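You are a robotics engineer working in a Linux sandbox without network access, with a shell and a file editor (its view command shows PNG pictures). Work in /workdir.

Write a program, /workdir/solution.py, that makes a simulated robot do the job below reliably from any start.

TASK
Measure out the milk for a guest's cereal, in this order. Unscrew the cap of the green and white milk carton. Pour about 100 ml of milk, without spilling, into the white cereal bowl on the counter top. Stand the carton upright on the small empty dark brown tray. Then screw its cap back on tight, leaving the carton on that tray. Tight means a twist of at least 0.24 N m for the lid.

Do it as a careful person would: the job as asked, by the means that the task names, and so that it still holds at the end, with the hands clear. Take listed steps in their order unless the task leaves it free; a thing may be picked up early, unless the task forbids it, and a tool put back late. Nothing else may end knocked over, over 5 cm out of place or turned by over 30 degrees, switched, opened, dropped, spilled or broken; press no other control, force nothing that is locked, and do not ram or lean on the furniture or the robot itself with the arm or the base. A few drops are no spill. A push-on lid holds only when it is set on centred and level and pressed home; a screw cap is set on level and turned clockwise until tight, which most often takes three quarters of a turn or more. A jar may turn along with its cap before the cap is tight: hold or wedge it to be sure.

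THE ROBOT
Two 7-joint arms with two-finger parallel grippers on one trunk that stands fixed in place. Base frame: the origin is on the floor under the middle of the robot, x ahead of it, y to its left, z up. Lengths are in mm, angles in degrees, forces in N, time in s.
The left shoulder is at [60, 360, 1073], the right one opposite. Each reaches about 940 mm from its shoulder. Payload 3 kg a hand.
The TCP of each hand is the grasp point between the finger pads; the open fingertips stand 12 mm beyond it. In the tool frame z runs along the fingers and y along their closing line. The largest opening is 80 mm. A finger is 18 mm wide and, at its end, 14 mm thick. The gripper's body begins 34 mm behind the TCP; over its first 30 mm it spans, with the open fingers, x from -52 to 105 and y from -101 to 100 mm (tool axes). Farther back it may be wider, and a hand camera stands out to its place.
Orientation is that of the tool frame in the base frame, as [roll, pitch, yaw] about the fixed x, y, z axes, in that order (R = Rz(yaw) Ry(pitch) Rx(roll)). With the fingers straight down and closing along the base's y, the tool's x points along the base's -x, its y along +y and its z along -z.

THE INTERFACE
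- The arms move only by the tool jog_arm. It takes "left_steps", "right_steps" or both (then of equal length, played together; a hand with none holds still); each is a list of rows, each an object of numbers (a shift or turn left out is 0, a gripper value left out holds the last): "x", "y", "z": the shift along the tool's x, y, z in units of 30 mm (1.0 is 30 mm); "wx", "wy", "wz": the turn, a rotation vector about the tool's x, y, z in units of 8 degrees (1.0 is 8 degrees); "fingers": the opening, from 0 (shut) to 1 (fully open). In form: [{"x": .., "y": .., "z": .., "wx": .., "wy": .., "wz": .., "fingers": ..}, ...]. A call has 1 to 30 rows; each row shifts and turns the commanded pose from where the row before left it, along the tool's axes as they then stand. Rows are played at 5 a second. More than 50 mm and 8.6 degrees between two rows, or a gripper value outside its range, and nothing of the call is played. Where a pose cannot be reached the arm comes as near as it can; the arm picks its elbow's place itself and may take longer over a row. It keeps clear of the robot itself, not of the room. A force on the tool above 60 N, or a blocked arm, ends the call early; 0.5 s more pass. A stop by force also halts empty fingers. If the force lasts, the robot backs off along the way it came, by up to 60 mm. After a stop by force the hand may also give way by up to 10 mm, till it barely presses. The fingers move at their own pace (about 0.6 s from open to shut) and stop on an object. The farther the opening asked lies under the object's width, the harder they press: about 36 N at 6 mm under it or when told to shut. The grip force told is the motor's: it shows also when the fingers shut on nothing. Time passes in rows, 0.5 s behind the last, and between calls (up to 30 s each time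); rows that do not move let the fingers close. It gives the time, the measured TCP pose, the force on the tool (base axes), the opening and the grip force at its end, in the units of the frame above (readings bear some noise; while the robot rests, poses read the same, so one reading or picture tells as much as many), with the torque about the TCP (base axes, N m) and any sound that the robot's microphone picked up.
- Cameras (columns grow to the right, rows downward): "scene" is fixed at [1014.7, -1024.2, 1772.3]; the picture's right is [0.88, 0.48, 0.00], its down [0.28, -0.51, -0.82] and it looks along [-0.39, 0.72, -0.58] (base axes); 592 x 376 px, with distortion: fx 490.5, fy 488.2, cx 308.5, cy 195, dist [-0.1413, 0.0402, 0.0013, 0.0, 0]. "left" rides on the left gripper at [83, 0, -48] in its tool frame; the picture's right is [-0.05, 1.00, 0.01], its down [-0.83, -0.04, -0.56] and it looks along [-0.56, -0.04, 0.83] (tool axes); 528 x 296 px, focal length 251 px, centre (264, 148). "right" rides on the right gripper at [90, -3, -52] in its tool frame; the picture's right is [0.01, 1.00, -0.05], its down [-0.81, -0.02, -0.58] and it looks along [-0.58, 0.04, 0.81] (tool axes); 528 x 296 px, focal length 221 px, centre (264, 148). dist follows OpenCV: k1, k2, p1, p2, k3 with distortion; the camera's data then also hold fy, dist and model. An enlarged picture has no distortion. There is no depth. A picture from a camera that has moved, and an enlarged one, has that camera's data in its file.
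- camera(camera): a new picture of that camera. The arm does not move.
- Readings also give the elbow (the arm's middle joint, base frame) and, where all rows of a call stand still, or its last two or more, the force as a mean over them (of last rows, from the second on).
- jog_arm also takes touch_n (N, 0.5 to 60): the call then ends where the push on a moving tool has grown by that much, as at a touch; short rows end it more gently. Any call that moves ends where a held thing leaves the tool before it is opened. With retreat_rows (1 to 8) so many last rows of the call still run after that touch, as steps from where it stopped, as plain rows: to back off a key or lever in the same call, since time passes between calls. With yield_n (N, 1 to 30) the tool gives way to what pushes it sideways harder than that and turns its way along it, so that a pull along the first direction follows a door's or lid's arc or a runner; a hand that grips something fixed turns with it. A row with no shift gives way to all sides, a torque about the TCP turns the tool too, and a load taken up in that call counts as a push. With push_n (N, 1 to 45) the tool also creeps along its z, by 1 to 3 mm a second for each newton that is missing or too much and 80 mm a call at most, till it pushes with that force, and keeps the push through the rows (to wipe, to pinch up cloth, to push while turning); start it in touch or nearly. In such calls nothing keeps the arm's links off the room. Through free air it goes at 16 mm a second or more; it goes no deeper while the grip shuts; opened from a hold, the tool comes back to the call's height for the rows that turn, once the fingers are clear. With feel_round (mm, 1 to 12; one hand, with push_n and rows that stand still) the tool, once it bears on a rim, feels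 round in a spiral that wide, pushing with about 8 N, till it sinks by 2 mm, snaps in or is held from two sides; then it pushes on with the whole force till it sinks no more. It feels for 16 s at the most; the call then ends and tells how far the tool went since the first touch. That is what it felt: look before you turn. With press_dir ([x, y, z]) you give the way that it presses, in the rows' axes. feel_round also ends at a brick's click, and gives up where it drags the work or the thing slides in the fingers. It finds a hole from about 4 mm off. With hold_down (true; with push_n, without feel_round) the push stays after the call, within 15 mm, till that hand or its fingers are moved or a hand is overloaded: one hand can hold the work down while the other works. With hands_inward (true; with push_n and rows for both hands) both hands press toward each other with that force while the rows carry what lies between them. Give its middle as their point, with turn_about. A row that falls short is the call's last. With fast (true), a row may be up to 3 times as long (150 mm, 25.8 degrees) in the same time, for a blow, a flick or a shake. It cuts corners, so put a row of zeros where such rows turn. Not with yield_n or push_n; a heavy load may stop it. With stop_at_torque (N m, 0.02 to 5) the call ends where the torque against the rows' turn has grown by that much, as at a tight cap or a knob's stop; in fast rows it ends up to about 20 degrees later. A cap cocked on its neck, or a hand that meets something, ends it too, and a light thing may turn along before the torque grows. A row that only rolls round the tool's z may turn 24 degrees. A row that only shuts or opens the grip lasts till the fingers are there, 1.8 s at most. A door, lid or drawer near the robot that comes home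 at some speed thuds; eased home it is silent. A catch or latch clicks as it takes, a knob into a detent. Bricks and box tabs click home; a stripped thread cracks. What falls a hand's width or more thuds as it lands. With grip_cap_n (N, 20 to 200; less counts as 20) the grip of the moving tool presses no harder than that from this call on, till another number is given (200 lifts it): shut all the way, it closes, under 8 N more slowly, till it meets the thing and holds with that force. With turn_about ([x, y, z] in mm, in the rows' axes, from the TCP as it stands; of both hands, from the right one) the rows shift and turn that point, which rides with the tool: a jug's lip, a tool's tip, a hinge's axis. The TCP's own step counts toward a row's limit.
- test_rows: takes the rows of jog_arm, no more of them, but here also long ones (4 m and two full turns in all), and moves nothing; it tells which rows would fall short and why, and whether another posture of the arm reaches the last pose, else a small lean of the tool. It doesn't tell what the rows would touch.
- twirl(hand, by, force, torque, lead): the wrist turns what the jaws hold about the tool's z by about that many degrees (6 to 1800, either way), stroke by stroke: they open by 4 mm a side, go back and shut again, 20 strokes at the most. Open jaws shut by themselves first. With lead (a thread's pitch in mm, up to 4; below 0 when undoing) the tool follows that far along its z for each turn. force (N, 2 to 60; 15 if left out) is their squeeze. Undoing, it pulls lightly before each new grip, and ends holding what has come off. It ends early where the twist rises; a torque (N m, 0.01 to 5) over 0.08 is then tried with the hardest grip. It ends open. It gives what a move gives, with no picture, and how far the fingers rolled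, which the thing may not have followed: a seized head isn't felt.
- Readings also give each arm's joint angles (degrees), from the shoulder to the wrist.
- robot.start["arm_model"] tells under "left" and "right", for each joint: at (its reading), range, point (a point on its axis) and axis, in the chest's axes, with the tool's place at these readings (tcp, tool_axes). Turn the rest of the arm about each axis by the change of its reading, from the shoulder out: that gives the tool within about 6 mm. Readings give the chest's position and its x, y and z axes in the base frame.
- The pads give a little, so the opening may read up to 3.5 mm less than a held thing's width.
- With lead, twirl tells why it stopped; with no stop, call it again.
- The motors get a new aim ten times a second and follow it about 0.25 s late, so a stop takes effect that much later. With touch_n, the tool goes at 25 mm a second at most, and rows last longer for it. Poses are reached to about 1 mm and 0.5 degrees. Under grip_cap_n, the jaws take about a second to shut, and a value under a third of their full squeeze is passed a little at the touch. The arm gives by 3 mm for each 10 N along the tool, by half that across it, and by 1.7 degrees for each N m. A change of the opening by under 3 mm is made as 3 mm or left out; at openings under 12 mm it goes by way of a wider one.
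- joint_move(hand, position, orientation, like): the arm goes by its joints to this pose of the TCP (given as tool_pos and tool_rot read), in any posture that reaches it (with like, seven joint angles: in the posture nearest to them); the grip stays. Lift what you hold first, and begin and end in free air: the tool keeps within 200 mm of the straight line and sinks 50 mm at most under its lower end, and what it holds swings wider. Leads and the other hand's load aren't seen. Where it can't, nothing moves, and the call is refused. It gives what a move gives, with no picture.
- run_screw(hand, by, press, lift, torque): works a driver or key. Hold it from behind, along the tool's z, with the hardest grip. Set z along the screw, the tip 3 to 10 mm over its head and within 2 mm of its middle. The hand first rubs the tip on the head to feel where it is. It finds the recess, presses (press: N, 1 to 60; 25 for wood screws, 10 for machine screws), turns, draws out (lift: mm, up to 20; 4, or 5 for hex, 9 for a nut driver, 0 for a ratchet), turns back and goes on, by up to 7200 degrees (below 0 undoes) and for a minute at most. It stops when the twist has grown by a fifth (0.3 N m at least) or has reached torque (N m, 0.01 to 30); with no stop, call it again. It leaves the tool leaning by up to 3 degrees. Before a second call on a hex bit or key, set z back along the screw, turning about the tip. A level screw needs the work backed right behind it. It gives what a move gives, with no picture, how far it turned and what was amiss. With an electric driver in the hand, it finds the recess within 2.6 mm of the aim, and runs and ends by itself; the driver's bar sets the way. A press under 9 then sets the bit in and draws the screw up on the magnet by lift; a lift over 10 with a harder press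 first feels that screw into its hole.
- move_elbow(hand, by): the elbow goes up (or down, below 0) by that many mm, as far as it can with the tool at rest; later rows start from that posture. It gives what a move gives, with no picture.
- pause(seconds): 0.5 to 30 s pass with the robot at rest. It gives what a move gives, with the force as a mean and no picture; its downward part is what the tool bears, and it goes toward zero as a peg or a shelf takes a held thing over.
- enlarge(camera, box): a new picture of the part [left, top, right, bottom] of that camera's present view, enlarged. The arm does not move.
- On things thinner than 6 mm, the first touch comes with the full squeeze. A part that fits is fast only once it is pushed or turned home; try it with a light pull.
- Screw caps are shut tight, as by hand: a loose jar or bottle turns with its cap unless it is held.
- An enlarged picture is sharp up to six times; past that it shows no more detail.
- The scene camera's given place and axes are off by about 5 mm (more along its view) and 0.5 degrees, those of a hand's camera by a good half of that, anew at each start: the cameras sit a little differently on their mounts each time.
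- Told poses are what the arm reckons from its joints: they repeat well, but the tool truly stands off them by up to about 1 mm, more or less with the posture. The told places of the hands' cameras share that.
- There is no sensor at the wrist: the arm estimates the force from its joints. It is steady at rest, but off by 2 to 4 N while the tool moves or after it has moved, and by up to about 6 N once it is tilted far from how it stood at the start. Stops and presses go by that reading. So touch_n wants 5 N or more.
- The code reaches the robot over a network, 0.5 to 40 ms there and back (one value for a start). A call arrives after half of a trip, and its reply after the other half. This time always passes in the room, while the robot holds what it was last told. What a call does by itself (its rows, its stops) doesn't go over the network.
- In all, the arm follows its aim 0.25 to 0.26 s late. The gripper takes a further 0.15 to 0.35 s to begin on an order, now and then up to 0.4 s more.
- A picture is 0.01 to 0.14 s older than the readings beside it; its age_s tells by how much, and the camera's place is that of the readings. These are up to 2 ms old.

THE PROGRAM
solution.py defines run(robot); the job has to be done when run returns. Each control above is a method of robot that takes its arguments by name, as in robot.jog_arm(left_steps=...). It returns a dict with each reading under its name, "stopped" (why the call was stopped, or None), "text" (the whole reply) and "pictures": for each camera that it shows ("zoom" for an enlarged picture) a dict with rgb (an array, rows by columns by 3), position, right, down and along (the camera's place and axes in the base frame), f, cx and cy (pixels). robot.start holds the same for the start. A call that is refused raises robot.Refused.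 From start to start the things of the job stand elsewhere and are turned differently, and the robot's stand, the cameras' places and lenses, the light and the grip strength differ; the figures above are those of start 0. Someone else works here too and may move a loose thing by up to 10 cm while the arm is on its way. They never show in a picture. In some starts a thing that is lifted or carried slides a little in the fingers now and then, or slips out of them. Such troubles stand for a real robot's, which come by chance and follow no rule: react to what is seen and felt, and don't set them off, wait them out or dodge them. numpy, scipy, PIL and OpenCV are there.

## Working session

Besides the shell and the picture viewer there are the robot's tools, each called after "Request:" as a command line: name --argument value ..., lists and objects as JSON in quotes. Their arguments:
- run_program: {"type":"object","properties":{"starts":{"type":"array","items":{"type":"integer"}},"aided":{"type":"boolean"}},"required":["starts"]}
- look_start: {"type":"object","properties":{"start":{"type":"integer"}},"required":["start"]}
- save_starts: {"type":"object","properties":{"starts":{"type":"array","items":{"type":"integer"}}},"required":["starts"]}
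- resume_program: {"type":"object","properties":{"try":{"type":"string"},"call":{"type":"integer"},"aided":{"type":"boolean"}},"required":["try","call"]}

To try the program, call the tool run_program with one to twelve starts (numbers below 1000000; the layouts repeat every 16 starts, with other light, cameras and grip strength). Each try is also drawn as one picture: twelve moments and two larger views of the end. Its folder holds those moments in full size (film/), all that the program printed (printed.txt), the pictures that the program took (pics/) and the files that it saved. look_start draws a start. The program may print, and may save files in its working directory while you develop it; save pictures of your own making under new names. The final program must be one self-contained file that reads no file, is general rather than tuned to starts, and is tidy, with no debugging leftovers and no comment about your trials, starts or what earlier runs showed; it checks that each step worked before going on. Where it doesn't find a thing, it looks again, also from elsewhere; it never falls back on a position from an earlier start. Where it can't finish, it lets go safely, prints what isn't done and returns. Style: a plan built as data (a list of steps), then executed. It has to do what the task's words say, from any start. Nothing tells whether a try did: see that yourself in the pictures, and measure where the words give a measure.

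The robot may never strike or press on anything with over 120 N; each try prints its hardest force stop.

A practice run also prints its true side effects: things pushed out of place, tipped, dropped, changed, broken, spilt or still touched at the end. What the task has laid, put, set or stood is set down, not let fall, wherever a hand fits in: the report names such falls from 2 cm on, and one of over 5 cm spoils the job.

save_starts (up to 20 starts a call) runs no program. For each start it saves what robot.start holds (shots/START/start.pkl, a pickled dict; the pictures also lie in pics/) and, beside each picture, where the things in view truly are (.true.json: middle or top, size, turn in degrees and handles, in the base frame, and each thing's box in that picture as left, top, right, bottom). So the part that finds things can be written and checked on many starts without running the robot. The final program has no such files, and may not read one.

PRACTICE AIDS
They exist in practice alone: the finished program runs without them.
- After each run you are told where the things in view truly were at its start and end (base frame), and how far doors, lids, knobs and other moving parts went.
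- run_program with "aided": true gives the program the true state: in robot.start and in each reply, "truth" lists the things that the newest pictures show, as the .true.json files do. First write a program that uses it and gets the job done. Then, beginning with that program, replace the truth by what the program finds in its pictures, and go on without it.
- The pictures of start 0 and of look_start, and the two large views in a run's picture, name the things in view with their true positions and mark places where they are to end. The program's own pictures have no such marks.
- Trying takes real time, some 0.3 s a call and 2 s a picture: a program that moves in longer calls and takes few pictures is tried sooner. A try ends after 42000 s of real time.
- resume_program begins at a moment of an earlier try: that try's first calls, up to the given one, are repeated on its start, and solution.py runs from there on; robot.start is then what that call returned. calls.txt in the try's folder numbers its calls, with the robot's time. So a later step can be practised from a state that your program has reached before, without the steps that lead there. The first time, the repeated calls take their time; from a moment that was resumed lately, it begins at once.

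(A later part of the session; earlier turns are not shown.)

```bash
cd /workdir && ls dev && wc -l dev/*.py && cat dev/build.sh
```

```text
a_geom.py
b_milk.py
b_pic.py
b_see.py
build.sh
c_arm.py
cal.pkl
d_plan.py
dbg.py
e1.py
e2.py
e3.py
e4.py
e5.py
e_job.py
env.py
exlib.py
kin.py
logs.py
mk.sh
mont.py
ortho.py
study1.py
t_flow.py
t_level.py
t_level2.py
t_milk.py
t_plan.py
t_pool.py
t_see.py
x_cal.py
x_drop.py
x_dry.py
x_pour.py
   115 dev/a_geom.py
    79 dev/b_milk.py
    64 dev/b_pic.py
   363 dev/b_see.py
   232 dev/c_arm.py
   218 dev/d_plan.py
    20 dev/dbg.py
    26 dev/e1.py
    13 dev/e2.py
    32 dev/e3.py
    21 dev/e4.py
    62 dev/e5.py
   441 dev/e_job.py
    27 dev/env.py
    58 dev/exlib.py
    74 dev/kin.py
    12 dev/logs.py
    16 dev/mont.py
     9 dev/ortho.py
    19 dev/study1.py
    34 dev/t_flow.py
    40 dev/t_level.py
    36 dev/t_level2.py
    18 dev/t_milk.py
    18 dev/t_plan.py
    29 dev/t_pool.py
    19 dev/t_see.py
    40 dev/x_cal.py
    32 dev/x_drop.py
     6 dev/x_dry.py
    28 dev/x_pour.py
  2201 total
#!/bin/bash
# build.sh [extra dev files...]
cd /workdir/dev; cat a_geom.py b_pic.py b_see.py b_milk.py c_arm.py d_plan.py e_job.py "$@" > ../solution.py; python3 -c "exec(open('/workdir/solution.py').read())"
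```

```bash
cd /workdir && cat dev/a_geom.py dev/b_pic.py
```

```text
import contextlib
import copy
import itertools
import math
from collections import namedtuple

import cv2
import numpy as np
from scipy import ndimage, optimize
from scipy.spatial.transform import Rotation

# --------------------------------------------------------------------------
# Shapes (mm). Every place and height is measured anew; these give the forms.
# --------------------------------------------------------------------------

CARTON_HALF = 33.2          # half the carton's width
TOP_HEIGHT = 223.0          # its flat green top, over its foot
BAND_DEPTH = 6.7            # the green reaches this far down two sides ...
FLAP_DEPTH = 33.0           # ... and, in a triangle, this far down the other two
NECK_HEIGHT = 233.5
CAP_RIM = 226.3             # lower edge of the cap when it is tight
COLLAR_RADIUS = 15.7
NECK_RADIUS = 10.9
CAP_RADIUS = 13.5
CAP_HEIGHT = 10.0
BOWL_RADIUS = 67.5
BOWL_HEIGHT = 56.0
# Its inside, by depth under the rim: the radius, and the milk (ml) in a pool whose edge lies there.
BOWL_DEPTHS, BOWL_RADII, BOWL_FILLS = np.array([
    [0, 66, 340], [10, 61.5, 230], [21, 55, 134], [25, 52, 102], [28, 49.4, 80], [31, 46.7, 60],
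    [34, 44, 41], [37, 40.8, 25], [42, 36, 0]]).T
TRAY_HALF = np.array([85.0, 55.0])
TRAY_HEIGHT = 12.0
TRAY_FLOOR = 4.0

UP = np.array([0.0, 0.0, 1.0])

Carton = namedtuple("Carton", "foot yaw")       # middle of its underside
Bowl = namedtuple("Bowl", "rim radius")         # middle of its rim
Tray = namedtuple("Tray", "middle yaw")         # at the height of its rim
Cap = namedtuple("Cap", "middle axis")          # the axis points from its open side to its top


class Failure(Exception):
    """A step could not be done."""


# --------------------------------------------------------------------------
# Geometry. A pose is a pair: position and rotation matrix.
# --------------------------------------------------------------------------

def unit(vector):
    return np.asarray(vector, float) / np.linalg.norm(vector)


def heading(yaw):
    return np.array([math.cos(math.radians(yaw)), math.sin(math.radians(yaw)), 0.0])


def bearing(vector):
    return math.degrees(math.atan2(vector[1], vector[0]))


def wrap(angle, period=360.0):
    return (angle + period / 2) % period - period / 2


def level_distance(a, b):
    return np.linalg.norm((np.asarray(a) - b)[..., :2], axis=-1)


def at_height(point, z):
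    return np.array([point[0], point[1], z], float)


def turn(axis, angle):
    x, y, z = axis
    c, s = math.cos(math.radians(angle)), math.sin(math.radians(angle))
    k = 1.0 - c
    return np.array([[c + x * x * k, x * y * k - z * s, x * z * k + y * s],
                     [x * y * k + z * s, c + y * y * k, y * z * k - x * s],
                     [x * z * k - y * s, y * z * k + x * s, c + z * z * k]])


def rotation_vector(rot):
    return Rotation.from_matrix(rot).as_rotvec(degrees=True)


def fingers_down(yaw):
    """Tool pointing down, its camera looking along the heading yaw."""
    return turn(UP, yaw) @ np.diag([-1.0, 1.0, -1.0])


def fingers_level(yaw):
    """Tool pointing along the heading yaw, its camera on top."""
    return np.column_stack([UP, heading(yaw - 90), heading(yaw)])


def between(start, end, step, step_angle, eased=False):
    """Poses on the straight way from start (left out) to end."""
    shift, spin = end[0] - start[0], rotation_vector(end[1] @ start[1].T)
    length = max(np.linalg.norm(shift) / step, np.linalg.norm(spin) / step_angle)
    count = max(1, math.ceil(length * (math.pi / 2 if eased else 1.0)))
    parts = np.arange(1, count + 1) / count
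    if eased:
        parts = (1 - np.cos(np.pi * parts)) / 2
    return [(start[0] + part * shift,
             Rotation.from_rotvec(part * spin, degrees=True).as_matrix() @ start[1]) for part in parts]


def circle(centre, radius, count=36):
    angles = np.arange(count) * 2 * np.pi / count
    return centre + radius * np.column_stack([np.cos(angles), np.sin(angles), 0 * angles])


# --------------------------------------------------------------------------
# Seeing
# --------------------------------------------------------------------------

class Picture:
    """A hand camera's picture with the camera's place."""

    def __init__(self, data):
        self.rgb = np.asarray(data["rgb"], np.float32)
        self.position = np.array(data["position"], float)
        self.axes = np.array([data["right"], data["down"], data["along"]], float)
        self.focal = np.array([data["f"], data.get("fy", data["f"])], float)
        self.centre = np.array([data["cx"], data["cy"]], float) - 0.5
        self.size = np.array(self.rgb.shape[1::-1])
        self.hidden = np.zeros(self.rgb.shape[:2], np.float32)

    def seen_from(self, pose):
        """The same picture with its camera given in the axes of the pose."""
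        other = copy.copy(self)
        other.position, other.axes = pose[1].T @ (self.position - pose[0]), self.axes @ pose[1]
        return other

    def behind(self, shapes):
        """The same picture without what the shapes (each the hull of some points) cover."""
        other = copy.copy(self)
        other.hidden = np.maximum(self.hidden, self.covered(shapes))
        return other

    def covered(self, shapes):
        mask = np.zeros_like(self.hidden)
        for points in shapes:
            if ((points - self.position) @ self.axes[2]).min() > 10:
                cv2.fillConvexPoly(mask, cv2.convexHull(self.pixels(points).astype(np.int32)), 1)
        return mask

    def pixels(self, points):
        local = (np.asarray(points, float) - self.position) @ self.axes.T
        return self.centre + self.focal * local[..., :2] / np.maximum(local[..., 2:], 1.0)

    def on_level(self, pixels, z):
        """Where the rays through the pixels meet the level z."""
        slopes = (np.asarray(pixels, float) - self.centre) / self.focal
        rays = slopes @ self.axes[:2] + self.axes[2]
        return self.position + rays * (z - self.position[2]) / np.minimum(rays[..., 2:], -1e-3)

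    def shows(self, points, border=0):
        pixels = self.pixels(points)
        inside = np.all((pixels >= border) & (pixels <= self.size - 1 - border), axis=-1)
        return inside & (self.sample(self.hidden, points) == 0)

    def scale_at(self, point):
        """Pixels per mm at the point."""
        return self.focal[0] / max((point - self.position) @ self.axes[2], 1.0)

    def box_round(self, point, reach):
        half = self.size / 2 * np.clip(2 * reach * self.scale_at(point) / self.size[1], 1 / 6, 1)
        middle = np.clip(self.pixels(point), half, self.size - half)
        return [int(round(edge)) for edge in np.r_[middle - half, middle + half]]

    def sample(self, layer, points):
        pixels = self.pixels(points)
        return ndimage.map_coordinates(layer, [pixels[..., 1], pixels[..., 0]], order=1, mode="nearest")
```

```bash
cd /workdir && cat dev/b_see.py
```

```text
def brightness(picture):
    return np.log(picture.rgb.mean(axis=2) + 12)


def balanced(picture):
    """The colours with the cast of the light taken out."""
    rgb = picture.rgb
    most, least = rgb.max(axis=2), rgb.min(axis=2)
    pale = (least > 0.7 * most) & (most < 250) & (most > 0.8 * np.median(most))
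    grey = np.median(rgb[pale], axis=0) if pale.sum() > 500 else np.ones(3)
    return cv2.GaussianBlur(rgb * (grey.mean() / grey).astype(np.float32), (0, 0), 0.8)


def greenness(picture):
    red, green, blue = cv2.split(balanced(picture))
    return np.clip(((green - np.maximum(red, blue)) / (green + 20) - 0.06) / 0.14, 0, 1)


def grid(*axes):
    return np.array(list(itertools.product(*axes)), float)


def climb(score, start, steps):
    """The arguments near start that give the highest score, and that score."""
    start = np.asarray(start, float)
    result = optimize.minimize(lambda x: -score(x), start, method="Nelder-Mead", options=dict(
        initial_simplex=np.vstack([start, start + np.diag(steps)]), xatol=0.05, fatol=1e-3))
    return result.x, -result.fun


def best_fit(fits, least):
    """Of pairs of a thing and its match, the best that is over least; else None and 0."""
    return max((fit for fit in fits if fit[1] > least), key=lambda fit: fit[1], default=(None, 0.0))


def find_lens_error(picture, gap):
    """How far the camera stands off its told place, from the finger pads in a picture in tool axes."""
    face, tip, root, seam = 9.0, 8.3, -7.0, 9.3
    layer = cv2.GaussianBlur(brightness(picture), (0, 0), 0.35 * picture.scale_at(np.zeros(3)))

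    def on_pads(across, along):
        return grid([face], [sign * (gap / 2 + y) for sign in (-1, 1) for y in across], along)

    def score(errors):
        def rise(before, after):
            return (picture.sample(layer, after - errors[..., None, :])
                    - picture.sample(layer, before - errors[..., None, :]))

        along, pad, finger = np.linspace(root + 1, tip - 1, 7), (3, 5, 7), (2, 4, 6, 8, 10.5, 11.7, 13)
        seams = rise(on_pads([seam - 0.5], along), on_pads([seam + 0.5], along))
        tips = np.abs(rise(on_pads(finger, [tip - 0.5]), on_pads(finger, [tip + 0.5])))
        roots = rise(on_pads(pad, [root - 0.5]), on_pads(pad, [root + 0.5]))
        return (2 * np.tanh(seams).mean(axis=-1) + np.tanh(tips).mean(axis=-1) + np.tanh(roots).mean(axis=-1)
                - 0.002 * (errors ** 2).sum(axis=-1))

    errors = grid(*[np.arange(-most, most + 0.1, 0.8) for most in (8, 8, 11.2)])
    return climb(score, errors[score(errors).argmax()], [0.5] * 3)[0]


class Edges:
    """How a layer of a picture changes across given lines in space."""

    def __init__(self, picture, layer, near, blur):
        self.picture = picture
        sigma = max(0.7, blur * picture.scale_at(near))
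        soft = cv2.GaussianBlur(layer.astype(np.float32), (0, 0), sigma) * 2.5 * sigma
        self.down, self.right = np.gradient(soft)

    def steps(self, line):
        """For each piece of the line: the layer's step across it, and along it."""
        middles = (line[..., 1:, :] + line[..., :-1, :]) / 2
        run = np.diff(self.picture.pixels(line), axis=-2)
        run *= (self.picture.shows(middles, 2) / (np.linalg.norm(run, axis=-1) + 1e-6))[..., None]
        right, down = self.picture.sample(self.right, middles), self.picture.sample(self.down, middles)
        return right * run[..., 1] - down * run[..., 0], right * run[..., 0] + down * run[..., 1]

    def inward(self, line):
        """For each piece of a line that runs anticlockwise round a patch: the step up into the patch."""
        return self.steps(line)[0]

    def alignment(self, line, faint):
        """For each piece: 1 if an edge well over faint runs along it, -1 if one runs across it."""
        across, along = self.steps(line)
        return (across ** 2 - 9 * along ** 2) / (across ** 2 + 9 * along ** 2 + faint ** 2)


def arc(centre, radius, facing, span, pieces=16):
    angles = np.radians(facing + np.linspace(-span / 2, span / 2, pieces + 1))
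    return centre + radius * np.column_stack([np.cos(angles), np.sin(angles), 0 * angles])


def top_outline(carton, eye):
    """The outline of the carton's green top with its two bands and two flaps, as seen from eye."""
    along, sides = np.linspace(-0.9, 0.9, 13), []
    for side in range(4):
        out, across = heading(carton.yaw + 90 * side), heading(carton.yaw + 90 * side + 90)
        middle = carton.foot + TOP_HEIGHT * UP + CARTON_HALF * out
        hang = np.full_like(along, BAND_DEPTH) if side % 2 else FLAP_DEPTH * (1 - np.abs(along))
        facing = (eye - middle) @ out > 0
        sides.append(middle + CARTON_HALF * along[:, None] * across - facing * hang[:, None] * UP)
    return np.array(sides)


def spout_match(edges, foot, capped):
    """How well the white collar with the cap or the bare neck on it fits a picture's greenness."""
    facing = bearing(edges.picture.position - foot)
    collar = -edges.inward(arc(foot + (TOP_HEIGHT + 0.6) * UP, COLLAR_RADIUS, facing, 180 if capped else 240))
    if capped:
        upper = edges.inward(arc(foot + CAP_RIM * UP, CAP_RADIUS, facing, 150))
    else:
        upper = -edges.inward(arc(foot + NECK_HEIGHT * UP, NECK_RADIUS, facing + 180, 120))
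    return (collar.mean() + upper.mean()) / 2


def fit_carton(pictures, guess, capped, blurs=(4.0, 2.0, 0.8)):
    """The upright carton near the guess that fits the pictures best, and the share of its outline seen.

    Its height is taken from the pictures only if there are several.
    """
    layers = [greenness(picture) for picture in pictures]
    free = np.array([1, 1, len(pictures) > 1, 1.0])

    def changed(change):
        return Carton(guess.foot + (free * change)[:3], guess.yaw + change[3])

    def outlines(carton):
        return np.array([edges.inward(top_outline(carton, edges.picture.position)).ravel() for edges in views])

    def score(change):
        carton = changed(change)
        spouts = [spout_match(edges, carton.foot, capped) for edges in views if blur < 1]
        return outlines(carton).mean(axis=1).sum() + sum(spouts)

    for blur in blurs:
        views = [Edges(picture, layer, guess.foot + TOP_HEIGHT * UP, blur) for picture, layer in zip(pictures, layers)]
        guess = changed(climb(score, np.zeros(4), [blur, blur, blur, 2 * blur])[0])
    views = [Edges(picture, layer, guess.foot + TOP_HEIGHT * UP, 2.0) for picture, layer in zip(pictures, layers)]
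    return guess, (outlines(guess) > 0.25).mean(axis=1).min()


def find_sag(picture, carton):
    """How far the carton has slid down from where it was gripped, by the green on the side that faces the hand."""
    across, sags = np.arange(-8.0, 9), np.arange(60.0)
    edge = TOP_HEIGHT - (BAND_DEPTH if carton.yaw % 180 else FLAP_DEPTH - across[-1])
    strip = carton.foot + grid([-CARTON_HALF], across, edge - sags).reshape(len(across), len(sags), 3)
    green = (picture.sample(greenness(picture), strip) > 0.4) & picture.shows(strip)
    return max(sags[green.all(axis=0)], default=0.0)


def green_patches(picture, least):
    """Middle (pixels) and area of each green patch of at least so many pixels."""
    _, _, stats, middles = cv2.connectedComponentsWithStats((greenness(picture) > 0.5).astype(np.uint8))
    return [(middle, area) for middle, area in zip(middles[1:], stats[1:, cv2.CC_STAT_AREA]) if area >= least]


def find_carton(pictures, capped, height=None):
    """The upright carton that all pictures show, or None. Without the height of its foot it takes two."""
    first, guesses = pictures[0], []
    levels = [height] if height is not None else first.position[2] - TOP_HEIGHT - np.arange(150, 600, 12)
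    layers = [greenness(picture) for picture in pictures]
    for middle, area in green_patches(first, 250):
        for level in levels:
            top = first.on_level(middle, level + TOP_HEIGHT - 5)
            if not 0.35 < area / (2 * CARTON_HALF * first.scale_at(top)) ** 2 < 2.0:
                continue
            views = [Edges(picture, layer, top, 6.0) for picture, layer in zip(pictures, layers)]
            for yaw in range(0, 180, 15):
                carton = Carton(at_height(top, level), float(yaw))
                match = sum(edges.inward(top_outline(carton, edges.picture.position)).mean() for edges in views)
                guesses.append((match, carton))
    guesses = [carton for _, carton in sorted(guesses, key=lambda entry: -entry[0])[:3]]
    guesses += [carton._replace(yaw=carton.yaw + 90) for carton in guesses[:1]]
    return best_fit([fit_carton(pictures, guess, capped) for guess in guesses], 0.65)[0]


def wears_cap(pictures, carton):
    """Whether the top of the spout is green."""
    top = circle(carton.foot + (CAP_RIM + CAP_HEIGHT) * UP, 0.6 * NECK_RADIUS)
    return np.mean([picture.sample(greenness(picture), top) for picture in pictures]) > 0.6


def cap_places(picture, counter):
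    """Where green patches of about the cap's size lie on the counter."""
    places = [(picture.on_level(middle, counter + CAP_HEIGHT / 2), area) for middle, area in green_patches(picture, 20)]
    return [place for place, area in places if picture.shows(circle(place, CAP_RADIUS)).all()
            and 1 < area / (CAP_RADIUS * picture.scale_at(place)) ** 2 < 6]


def cap_shape(cap):
    across = unit(np.cross(cap.axis, [1, 2, 3]))
    ring = circle(np.zeros(3), CAP_RADIUS) @ [across, np.cross(cap.axis, across), cap.axis]
    return cap.middle + np.vstack([ring + side * CAP_HEIGHT / 2 * cap.axis for side in (1, -1)])


def find_cap(pictures, near):
    """The loose cap that the close-ups show near that place, or None. Its height takes two pictures."""
    def overlap(cap):
        shapes = np.array([picture.covered([cap_shape(cap)]) > 0 for picture in pictures])
        return (shapes & patches).sum() / (shapes | patches).sum()

    def brightness_on_top(radius):
        ring = circle(middle + CAP_HEIGHT / 2 * UP, radius)
        return np.median([picture.sample(brightness(picture), ring) for picture in pictures])

    labels = [ndimage.label(ndimage.binary_fill_holes(greenness(picture) > 0.5 + picture.hidden))[0]
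              for picture in pictures]
    if not all(label.any() for label in labels):
        return None
    patches = np.array([label == np.bincount(label[label > 0]).argmax() for label in labels])
    middles = np.array([ndimage.center_of_mass(patch)[::-1] for patch in patches])
    middle = climb(lambda point: -np.sum(([picture.pixels(point) for picture in pictures] - middles) ** 2)
                   - 0.01 * (point[2] - near[2]) ** 2, near, [3] * 3)[0]
    flat = UP if brightness_on_top(6) > brightness_on_top(CAP_RADIUS - 1) - 0.25 else -UP
    caps = [Cap(middle, axis) for axis in (flat, *map(heading, range(0, 180, 10)))]
    return best_fit([(cap, overlap(cap)) for cap in caps], 0.7)[0]


class TopView:
    """A picture laid out on a level: rows run along x, columns along y."""

    CELL = 3.0

    def __init__(self, picture, z):
        xs, ys = np.arange(200, 1150, self.CELL), np.arange(-850, 850, self.CELL)
        self.points = np.stack(np.broadcast_arrays(xs[:, None], ys[None, :], z), axis=-1)
        middle = picture.on_level(picture.size / 2, z)
        layer = cv2.GaussianBlur(brightness(picture), (0, 0), max(0.6, 1.2 * picture.scale_at(middle)))
        along_x, along_y = np.gradient(picture.sample(layer, self.points))
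        self.slope = (along_x + 1j * along_y) * picture.shows(self.points, 4)

    def match(self, field, outline, weights):
        """At every cell: the mean of field times weights (both complex) along the outline laid round it."""
        half = int(np.abs(outline).max() / self.CELL) + 4
        kernel = np.zeros((2 * half + 1, 2 * half + 1), complex)
        np.add.at(kernel, tuple(np.round(outline[:, :2] / self.CELL).astype(int).T + half), weights / len(weights))
        return sum(cv2.filter2D(part(field).astype(np.float32), -1, cv2.GaussianBlur(part(kernel).copy(), (0, 0), 0.7))
                   for part in (np.real, np.imag))

    def peaks(self, score, count):
        rows, columns = np.nonzero((score == ndimage.maximum_filter(score, 15)) & (score > 0.05))
        best = np.argsort(-score[rows, columns])[:count]
        return list(zip(rows[best], columns[best]))


def colours_at(picture, points):
    rgb = balanced(picture)
    return np.stack([picture.sample(rgb[..., channel], points) for channel in range(3)], axis=-1)


def tray_outline(tray, grown=0.0):
    half, corner = TRAY_HALF + grown, 14.0
    sides = [np.column_stack([np.full(11, half[side % 2]), np.linspace(-1, 1, 11) * (half[1 - side % 2] - corner),
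                              np.zeros(11)]) @ turn(UP, tray.yaw + 90 * side).T for side in range(4)]
    return tray.middle + np.array(sides)


def is_brown(picture, tray):
    inside = np.median(colours_at(picture, tray_outline(tray, -25).reshape(-1, 3)), axis=0)
    around = np.percentile(colours_at(picture, tray_outline(tray, 20).reshape(-1, 3))[:, 1], 70)
    return inside[0] > 1.12 * inside[1:].max() + 1 and inside[1] < 0.65 * around


def fit_tray(picture, guess, least_seen=0.7):
    """The tray near the guess that fits the picture best, and how well the part in view fits."""
    def changed(change):
        return Tray(guess.middle + at_height(change, 0), guess.yaw + change[2])

    edges = Edges(picture, -brightness(picture), guess.middle, 1.5)
    change, match = climb(lambda x: np.tanh(2 * edges.inward(tray_outline(changed(x)))).mean(), np.zeros(3), [2] * 3)
    return changed(change), match / max(picture.shows(tray_outline(changed(change))).mean(), least_seen)


def find_tray(picture, counter):
    """The small dark brown tray and how well it fits, or None and 0."""
    view = TopView(picture, counter + TRAY_HEIGHT)
    field = view.slope / (np.abs(view.slope) + 0.15)
    yaws, scores = np.arange(0.0, 180, 5), []
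    for yaw in yaws:
        outward = np.repeat(np.exp(1j * np.radians(yaw + 90 * np.arange(4))), 11)
        scores.append(view.match(field, tray_outline(Tray(np.zeros(3), yaw)).reshape(-1, 3), outward))
    best_yaw = yaws[np.argmax(scores, axis=0)]
    guesses = [Tray(view.points[cell], best_yaw[cell]) for cell in view.peaks(np.max(scores, axis=0), 6)]
    return best_fit([fit_tray(picture, guess) for guess in guesses if is_brown(picture, guess)], 0.68)


def is_white(picture, middle):
    points = np.vstack([circle(middle, part * BOWL_RADIUS) for part in (0.3, 0.6, 0.85)])
    if picture.shows(points).mean() < 0.3:
        return False
    inside = colours_at(picture, points[picture.shows(points)])
    around = np.percentile(colours_at(picture, circle(middle, 1.5 * BOWL_RADIUS))[:, 1], 70)
    return np.median(inside[:, 1]) > 0.55 * around and np.median(inside.min(axis=1) / (inside.max(axis=1) + 1)) > 0.8


def fit_bowl(picture, guess):
    """The bowl near the guess that fits the picture best, and how well the part in view fits."""
    def changed(change):
        return Bowl(guess.rim + at_height(change, 0), BOWL_RADIUS + 2 * math.tanh(change[2] / 2))

    def score(change):
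        return np.tanh(np.abs(edges.inward(arc(*changed(change), 0, 360, 60))) / 0.08).mean()

    change = np.zeros(3)
    for blur in (1.5, 0.7):
        edges = Edges(picture, brightness(picture), guess.rim, blur)
        change = climb(score, change, [blur] * 3)[0]
    rim = arc(*changed(change), 0, 360, 60)
    return changed(change), edges.alignment(rim, 0.02).mean() / max(picture.shows(rim).mean(), 0.55)


def find_bowl(picture, counter):
    """The white bowl and how well it fits, or None and 0."""
    view = TopView(picture, counter + BOWL_HEIGHT)
    field = view.slope ** 2 / (np.abs(view.slope) ** 2 + 0.02 ** 2)
    ring = circle(np.zeros(3), BOWL_RADIUS, 120)
    cells = view.peaks(view.match(field, ring, ((ring[:, 0] + 1j * ring[:, 1]) / BOWL_RADIUS) ** 2), 8)
    guesses = [Bowl(view.points[cell], BOWL_RADIUS) for cell in cells]
    return best_fit([fit_bowl(picture, guess) for guess in guesses if is_white(picture, guess.rim)], 0.45)


def fit_rim(picture, bowl):
    """The bowl set exactly on the bright top of its rim, and how well the part in view fits."""
    def score(change):
        rim = circle(bowl.rim + at_height(change, 0), BOWL_RADII[0] + 2 * math.tanh(change[2] / 2), 60)
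        seen = picture.shows(rim)
        return np.tanh(picture.sample(ridges, rim[seen]) / 0.1).sum() / max(seen.sum(), 30)

    change, layer = np.zeros(3), brightness(picture)
    for sigma in np.array([1.6, 0.9]) * picture.scale_at(bowl.rim):
        ridges = cv2.GaussianBlur(layer, (0, 0), sigma) - cv2.GaussianBlur(layer, (0, 0), 3 * sigma)
        change, match = climb(score, change, [1] * 3)
    return bowl._replace(rim=bowl.rim + at_height(change, 0)), match


def find_milk(pictures, bowl):
    """The milk in the bowl (ml), by the dark line round the pool, and how far that line stands out."""
    def along_wall(response):
        strength = ndimage.maximum_filter(np.tanh(response / 0.03), (3, 1)) * seen
        return ndimage.gaussian_filter1d(strength.sum(axis=1) / np.maximum(seen.sum(axis=1), 100), 1.0)

    depths, found = np.arange(6, 43, 0.5), []
    for picture in pictures:
        far = bearing(bowl.rim - picture.position)
        wall = np.array([arc(bowl.rim - depth * UP, np.interp(depth, BOWL_DEPTHS, BOWL_RADII), far, 200, 200)
                         for depth in depths])
        seen = ndimage.minimum_filter(picture.shows(wall), 9)
        shade = ndimage.grey_opening(ndimage.gaussian_filter(picture.sample(brightness(picture), wall), 0.7), (1, 7))
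        broad, fine = (ndimage.gaussian_filter(shade, (sigma, 1.5), mode="nearest") for sigma in (4, 1.2))
        found.append([along_wall(broad - fine), along_wall(3 * np.gradient(fine - broad, axis=0))])
    line, inner_side = np.mean(found, axis=0)
    under_line = depths - depths[line.argmax()]
    inner_side[np.abs(under_line - 2) > 2.5] = -1
    depth = np.average(depths, weights=np.maximum(inner_side - inner_side.max() + 0.2, 0))
    return np.interp(depth, BOWL_DEPTHS, BOWL_FILLS), line.max() - line[np.abs(under_line) > 3].max()


def stir(before, after, bowl):
    """How much the fine detail in the bowl has changed between two pictures from one place."""
    scale, change = after.scale_at(bowl.rim), brightness(after) - brightness(before)
    detail = cv2.GaussianBlur(change, (0, 0), 0.8 * scale) - cv2.GaussianBlur(change, (0, 0), 2.4 * scale)
    clear = cv2.GaussianBlur(before.hidden + after.hidden, (0, 0), 4 * scale) < 0.02
    seen = clear & (after.covered([circle(bowl.rim, 0.85 * bowl.radius)]) > 0)
    return np.percentile(np.abs(detail[seen]), 90) if seen.any() else 0.0
```

```bash
cd /workdir && cat dev/b_milk.py dev/c_arm.py
```

```text
# --------------------------------------------------------------------------
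# The milk. Its "head" is how high it stands over the lip of the tipped carton.
# --------------------------------------------------------------------------

PORTION = 100.0             # ml
LEEWAY = 7.0                # no topping up for less than that
MOST_AT_ONCE = 60.0         # between two measurements of the bowl
INSIDE_HALF = 32.0
BORE_RADIUS = 9.3
ROW_TIME = 0.2
SEARCH_HEAD = 3.6           # mm by which the head grows between two looks for the first milk
FIRST_HEAD = 2.4            # the head at which the first milk shows in the bowl
POUR_HEAD = 8.5             # a stream that neither dribbles nor shoots

CAPACITY = (2 * INSIDE_HALF) ** 2 * (TOP_HEIGHT - 2) / 1000
INSIDE = grid(*[(np.arange(count) + 0.5) / count * (high - low) + low for low, high, count in (
    (-INSIDE_HALF, INSIDE_HALF, 24), (-INSIDE_HALF, INSIDE_HALF, 7), (1, TOP_HEIGHT - 1, 25))])


def inverse(rising, value, low, high):
    """Where the rising function takes the value, or else the end of the range that comes nearest."""
    value = np.clip(value, rising(low), rising(high))
    return optimize.brentq(lambda x: rising(x) - value, low, high, xtol=0.02)


def head(volume, tilt):
    up = turn(heading(POUR_SKEW + 90), -tilt) @ UP
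    lip = NECK_HEIGHT * up[2] - BORE_RADIUS * math.sin(math.radians(tilt))
    return np.quantile(INSIDE @ up, np.clip(volume / CAPACITY, 0, 0.99)) - lip


def tilt_for(volume, wanted_head):
    return inverse(lambda tilt: head(volume, tilt), wanted_head, 0, 110)


def volume_for(tilt, wanted_head):
    return inverse(lambda volume: head(volume, tilt), wanted_head, 0, CAPACITY)


def outflow(over_lip):
    """ml a second through the round neck, which acts as a weir."""
    return 0.3 * max(over_lip, 0.0) ** 2


def poured_by(volume, tilts):
    """What runs out (ml) while the carton goes through the tilts, one a row."""
    left = volume
    for tilt in np.interp(np.arange(0.25, len(tilts) - 1, 0.5), np.arange(len(tilts)), tilts):
        left -= outflow(head(left, tilt)) * ROW_TIME / 2
    return volume - left


def pouring_tilts(volume, amount, start):
    """Tilts, one a row, that go on from start, pour the amount in a steady stream and cut it off."""
    def tilts(over_lip):
        steady = np.linspace(tilt_for(volume, over_lip), tilt_for(volume - 0.85 * amount, over_lip), rows)
        return np.r_[np.linspace(start, steady[0], 4)[:-1], steady, steady[-1] - np.array([8, 15, 20, 23, 24])]

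    rows = max(2, round(amount / outflow(POUR_HEAD) / ROW_TIME))
    return tilts(inverse(lambda over_lip: poured_by(volume, tilts(over_lip)), amount, 0, 1.3 * POUR_HEAD))[1:]


class Milk:
    """What is known of the milk."""

    def __init__(self):
        self.tilts = []         # all that the carton went through, one a row
        self.in_bowl = 0.0
        self.in_carton = None

    def found_in_bowl(self, amount):
        """Takes in a measurement: with the tilts that gave it, it also tells how full the carton is."""
        self.in_bowl, self.in_carton = amount, None
        if amount > LEEWAY:
            self.in_carton = inverse(lambda volume: poured_by(volume, self.tilts), amount, 0, CAPACITY) - amount


# --------------------------------------------------------------------------
# The arms
# --------------------------------------------------------------------------

# Balls (x, y, z, radius) round the gripper, its camera and the wrist, in tool axes.
HAND_BALLS = np.array([[0, y, -64, 32] for y in (-74, -37, 0, 37, 74)] + [
    [88, 0, -56, 22], [55, 0, -90, 12], [0, 0, -122, 48], [-55, 0, -125, 32],
    [0, 0, -185, 48], [0, 0, -235, 48], [0, -45, -8, 18], [0, 45, -8, 18]], float)
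STRAIGHT_ELBOW = 27.0       # reading of the elbow joint at the arm's longest reach


class ArmModel:
    """Kinematics of one arm and the room that it takes."""

    def __init__(self, start, name):
        model = start["arm_model"][name]
        chest, origin = np.array(start["chest axes"], float).T, np.array(start["chest position"], float)
        self.rest = np.array(model["at"], float)
        self.low, self.high = np.array(model["range"], float).T
        self.low[3] = STRAIGHT_ELBOW
        self.points = np.array(model["point"]) @ chest.T + origin
        self.axes = np.array([unit(chest @ axis) for axis in model["axis"]])
        self.tcp = chest @ model["tcp"] + origin
        self.rot = Rotation.from_matrix(chest @ np.array(model["tool_axes"]).T).as_matrix()
        self.shoulder = self.points[0]
        self.other_base = np.array([[*(self.shoulder * [1, -1, 1] - down * UP), 70] for down in (0, 80, 160, 240)])

    def forward(self, joints):
        """Tool position and rotation, and each joint's point and axis."""
        rot, shift = np.eye(3), np.zeros(3)
        points, axes = np.empty((7, 3)), np.empty((7, 3))
        for i in range(7):
            points[i], axes[i] = rot @ self.points[i] + shift, rot @ self.axes[i]
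            rot = rot @ turn(self.axes[i].tolist(), joints[i] - self.rest[i])
            shift = points[i] - rot @ self.points[i]
        return rot @ self.tcp + shift, rot @ self.rot, points, axes

    def solve(self, pose, joints, rounds=12):
        """The posture near joints that gives the pose, or None."""
        for _ in range(rounds):
            pos, rot, points, axes = self.forward(joints)
            error = np.r_[(pose[0] - pos) / 300, np.radians(rotation_vector(pose[1] @ rot.T))]
            if np.abs(error).max() < 4e-3:
                return joints
            jacobian = np.vstack([np.cross(axes, pos - points).T / 300, axes.T])
            step = np.degrees(jacobian.T @ np.linalg.solve(jacobian @ jacobian.T + 1e-3 * np.eye(6), error))
            joints = np.clip(joints + step * min(1.0, 25 / np.abs(step).max()), self.low, self.high)
        return None

    def track(self, joints, poses):
        """The postures met on straight moves through the poses, or None."""
        here, postures = self.forward(joints)[:2], []
        for pose in poses:
            for via in between(here, pose, 60, 15):
                joints = self.solve(via, joints)
                if joints is None:
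                    return None
                postures.append(joints)
            here = pose
        return postures

    def slack(self, joints):
        """Degrees to the nearest joint limit."""
        return np.minimum(joints - self.low, self.high - joints).min()

    def balls(self, joints):
        pos, rot, points, axes = self.forward(joints)
        shoulder, elbow, wrist = points[0], points[3], points[4]
        back = axes[4] * np.sign(axes[4] @ (elbow - wrist))
        links = [(wrist, 55), (wrist + 75 * axes[5], 55), (wrist + 85 * axes[5] + 90 * back, 35),
                 (wrist + 70 * axes[5] + 170 * back, 35), (wrist + 240 * back, 60), (wrist + 320 * back, 60),
                 (elbow + 50 * axes[3], 60), (elbow - 50 * axes[3], 60),
                 (0.3 * shoulder + 0.7 * points[2], 62), (0.6 * shoulder + 0.4 * points[2], 62)]
        return np.vstack([hand_balls((pos, rot)), [np.r_[centre, radius] for centre, radius in links]])


def hand_balls(pose):
    return np.column_stack([HAND_BALLS[:, :3] @ pose[1].T + pose[0], HAND_BALLS[:, 3]])


def ball_shapes(balls):
    corners = grid(*[(-1, 0, 1)] * 3)
    corners /= np.maximum(np.linalg.norm(corners, axis=1, keepdims=True), 1)
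    return [ball[:3] + ball[3] * corners for ball in balls]


def ball_gap(some, others):
    distances = np.linalg.norm(some[:, None, :3] - others[None, :, :3], axis=2)
    return (distances - some[:, None, 3] - others[None, :, 3]).min()


class Link:
    """Passes calls to the robot and keeps its newest readings."""

    def __init__(self, robot):
        self.robot = robot
        self.readings = dict(robot.start)

    def call(self, control, **arguments):
        try:
            reply = getattr(self.robot, control)(**arguments)
        except self.robot.Refused as refusal:
            raise Failure(f"{control} was refused: {refusal}") from refusal
        self.readings.update(reply)
        return reply

    def wait(self, seconds=0.5):
        self.call("pause", seconds=seconds)

    @property
    def time(self):
        return self.readings["time"]


class Arm:
    """One arm with its gripper and camera."""

    def __init__(self, link, name):
        self.link, self.name = link, name
        self.model = ArmModel(link.readings, name)
        self.side = np.sign(self.model.shoulder[1])
        self.lens = Picture(link.readings["pictures"][name]).seen_from(self.pose)
        self.lens_error = np.zeros(3)

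    def reading(self, what):
        return np.array(self.link.readings[f"{self.name}_{what}"], float)

    @property
    def pose(self):
        return self.reading("tool_pos"), Rotation.from_euler("xyz", self.reading("tool_rot"), True).as_matrix()

    @property
    def joints(self):
        return self.reading("joint angles")

    @property
    def gap(self):
        return float(self.reading("finger_gap"))

    def jog(self, rows, **options):
        """Plays rows; gives the reason if they were stopped."""
        for first in range(0, len(rows), 30):
            reply = self.link.call("jog_arm", **{f"{self.name}_steps": rows[first:first + 30]}, **options)
            if reply["stopped"]:
                return reply["stopped"]
        return None

    def follow(self, poses, **options):
        """Moves through the poses, one row each; gives the reason if stopped."""
        rows, (pos, rot) = [], self.pose
        for next_pos, next_rot in poses:
            numbers = np.r_[rot.T @ (next_pos - pos) / 30, rotation_vector(rot.T @ next_rot) / 8]
            rows.append(dict(zip(("x", "y", "z", "wx", "wy", "wz"), numbers.tolist())))
            pos, rot = next_pos, next_rot
        return self.jog(rows, **options)

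    def is_at(self, pose, tolerance=6.0):
        pos, rot = self.pose
        return np.linalg.norm(pose[0] - pos) < tolerance and np.linalg.norm(rotation_vector(pose[1] @ rot.T)) < 3

    def go(self, pose, step=45.0):
        """A straight move through free air, which has to arrive; it goes on if the held thing falls."""
        for _ in range(2):
            stopped = self.follow(between(self.pose, pose, step, 8))
            if self.is_at(pose):
                return
            if stopped and "left the tool" not in stopped:
                break
        raise Failure(f"the {self.name} hand did not arrive ({stopped or 'out of reach'})")

    def rise_to(self, z):
        pos, rot = self.pose
        if pos[2] < z - 5:
            self.follow(between(self.pose, (at_height(pos, z), rot), 45, 8))

    def shift(self, by, step=45.0):
        pos, rot = self.pose
        self.go((pos + by, rot), step)

    def feel(self, pose, force, step=4.0):
        """Moves slowly toward the pose; tells whether something was touched."""
        return bool(self.follow(between(self.pose, pose, step, 3.0), touch_n=force))

    def swing(self, joints, splits=2):
        """Goes by the joints into a posture like the given one; where that is refused, in two halves."""
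        pos, rot = self.model.forward(joints)[:2]
        pitch, yaw = math.asin(np.clip(-rot[2, 0], -1, 1)), math.atan2(rot[1, 0], rot[0, 0])
        rest = Rotation.from_euler("yz", [pitch, yaw]).as_matrix().T @ rot
        angles = np.degrees([math.atan2(rest[2, 1], rest[1, 1]), pitch, yaw])
        try:
            self.link.call("joint_move", hand=self.name, position=pos.tolist(),
                           orientation=angles.tolist(), like=joints.tolist())
        except Failure:
            if splits == 0:
                self.go((pos, rot))
            else:
                self.swing((self.joints + joints) / 2, splits - 1)
                self.swing(joints, splits - 1)
        if not self.is_at((pos, rot)):
            raise Failure(f"the {self.name} arm did not get into its posture")

    def set_gap(self, width):
        self.jog([{"fingers": width / 80}])

    def grip(self, force):
        """Shuts the fingers with that force and gives the width of what they hold."""
        self.jog([{"fingers": 0}, {}, {}], grip_cap_n=force)
        return self.gap

    def corrected(self, data):
        picture = Picture(data)
        picture.position = picture.position + self.pose[1] @ self.lens_error
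        return picture

    def picture(self):
        return self.corrected(self.link.call("camera", camera=self.name)["pictures"][self.name])

    def close_up(self, point, reach):
        """An enlarged picture of all within reach (mm) of the point."""
        pos, rot = self.pose
        box = self.lens.box_round(rot.T @ (point - pos) - self.lens_error, reach)
        return self.corrected(self.link.call("enlarge", camera=self.name, box=box)["pictures"]["zoom"])

    def looking(self, eye, target, raised=8.0):
        """The pose with the camera at eye and the target so many degrees over the picture's middle."""
        along = unit(target - eye)
        right = unit(np.cross(UP, along))
        along = turn(right, -raised) @ along
        rot = Rotation.from_matrix(np.column_stack([right, np.cross(along, right), along]) @ self.lens.axes)
        return eye - rot.apply(self.lens.position), rot.as_matrix()
```

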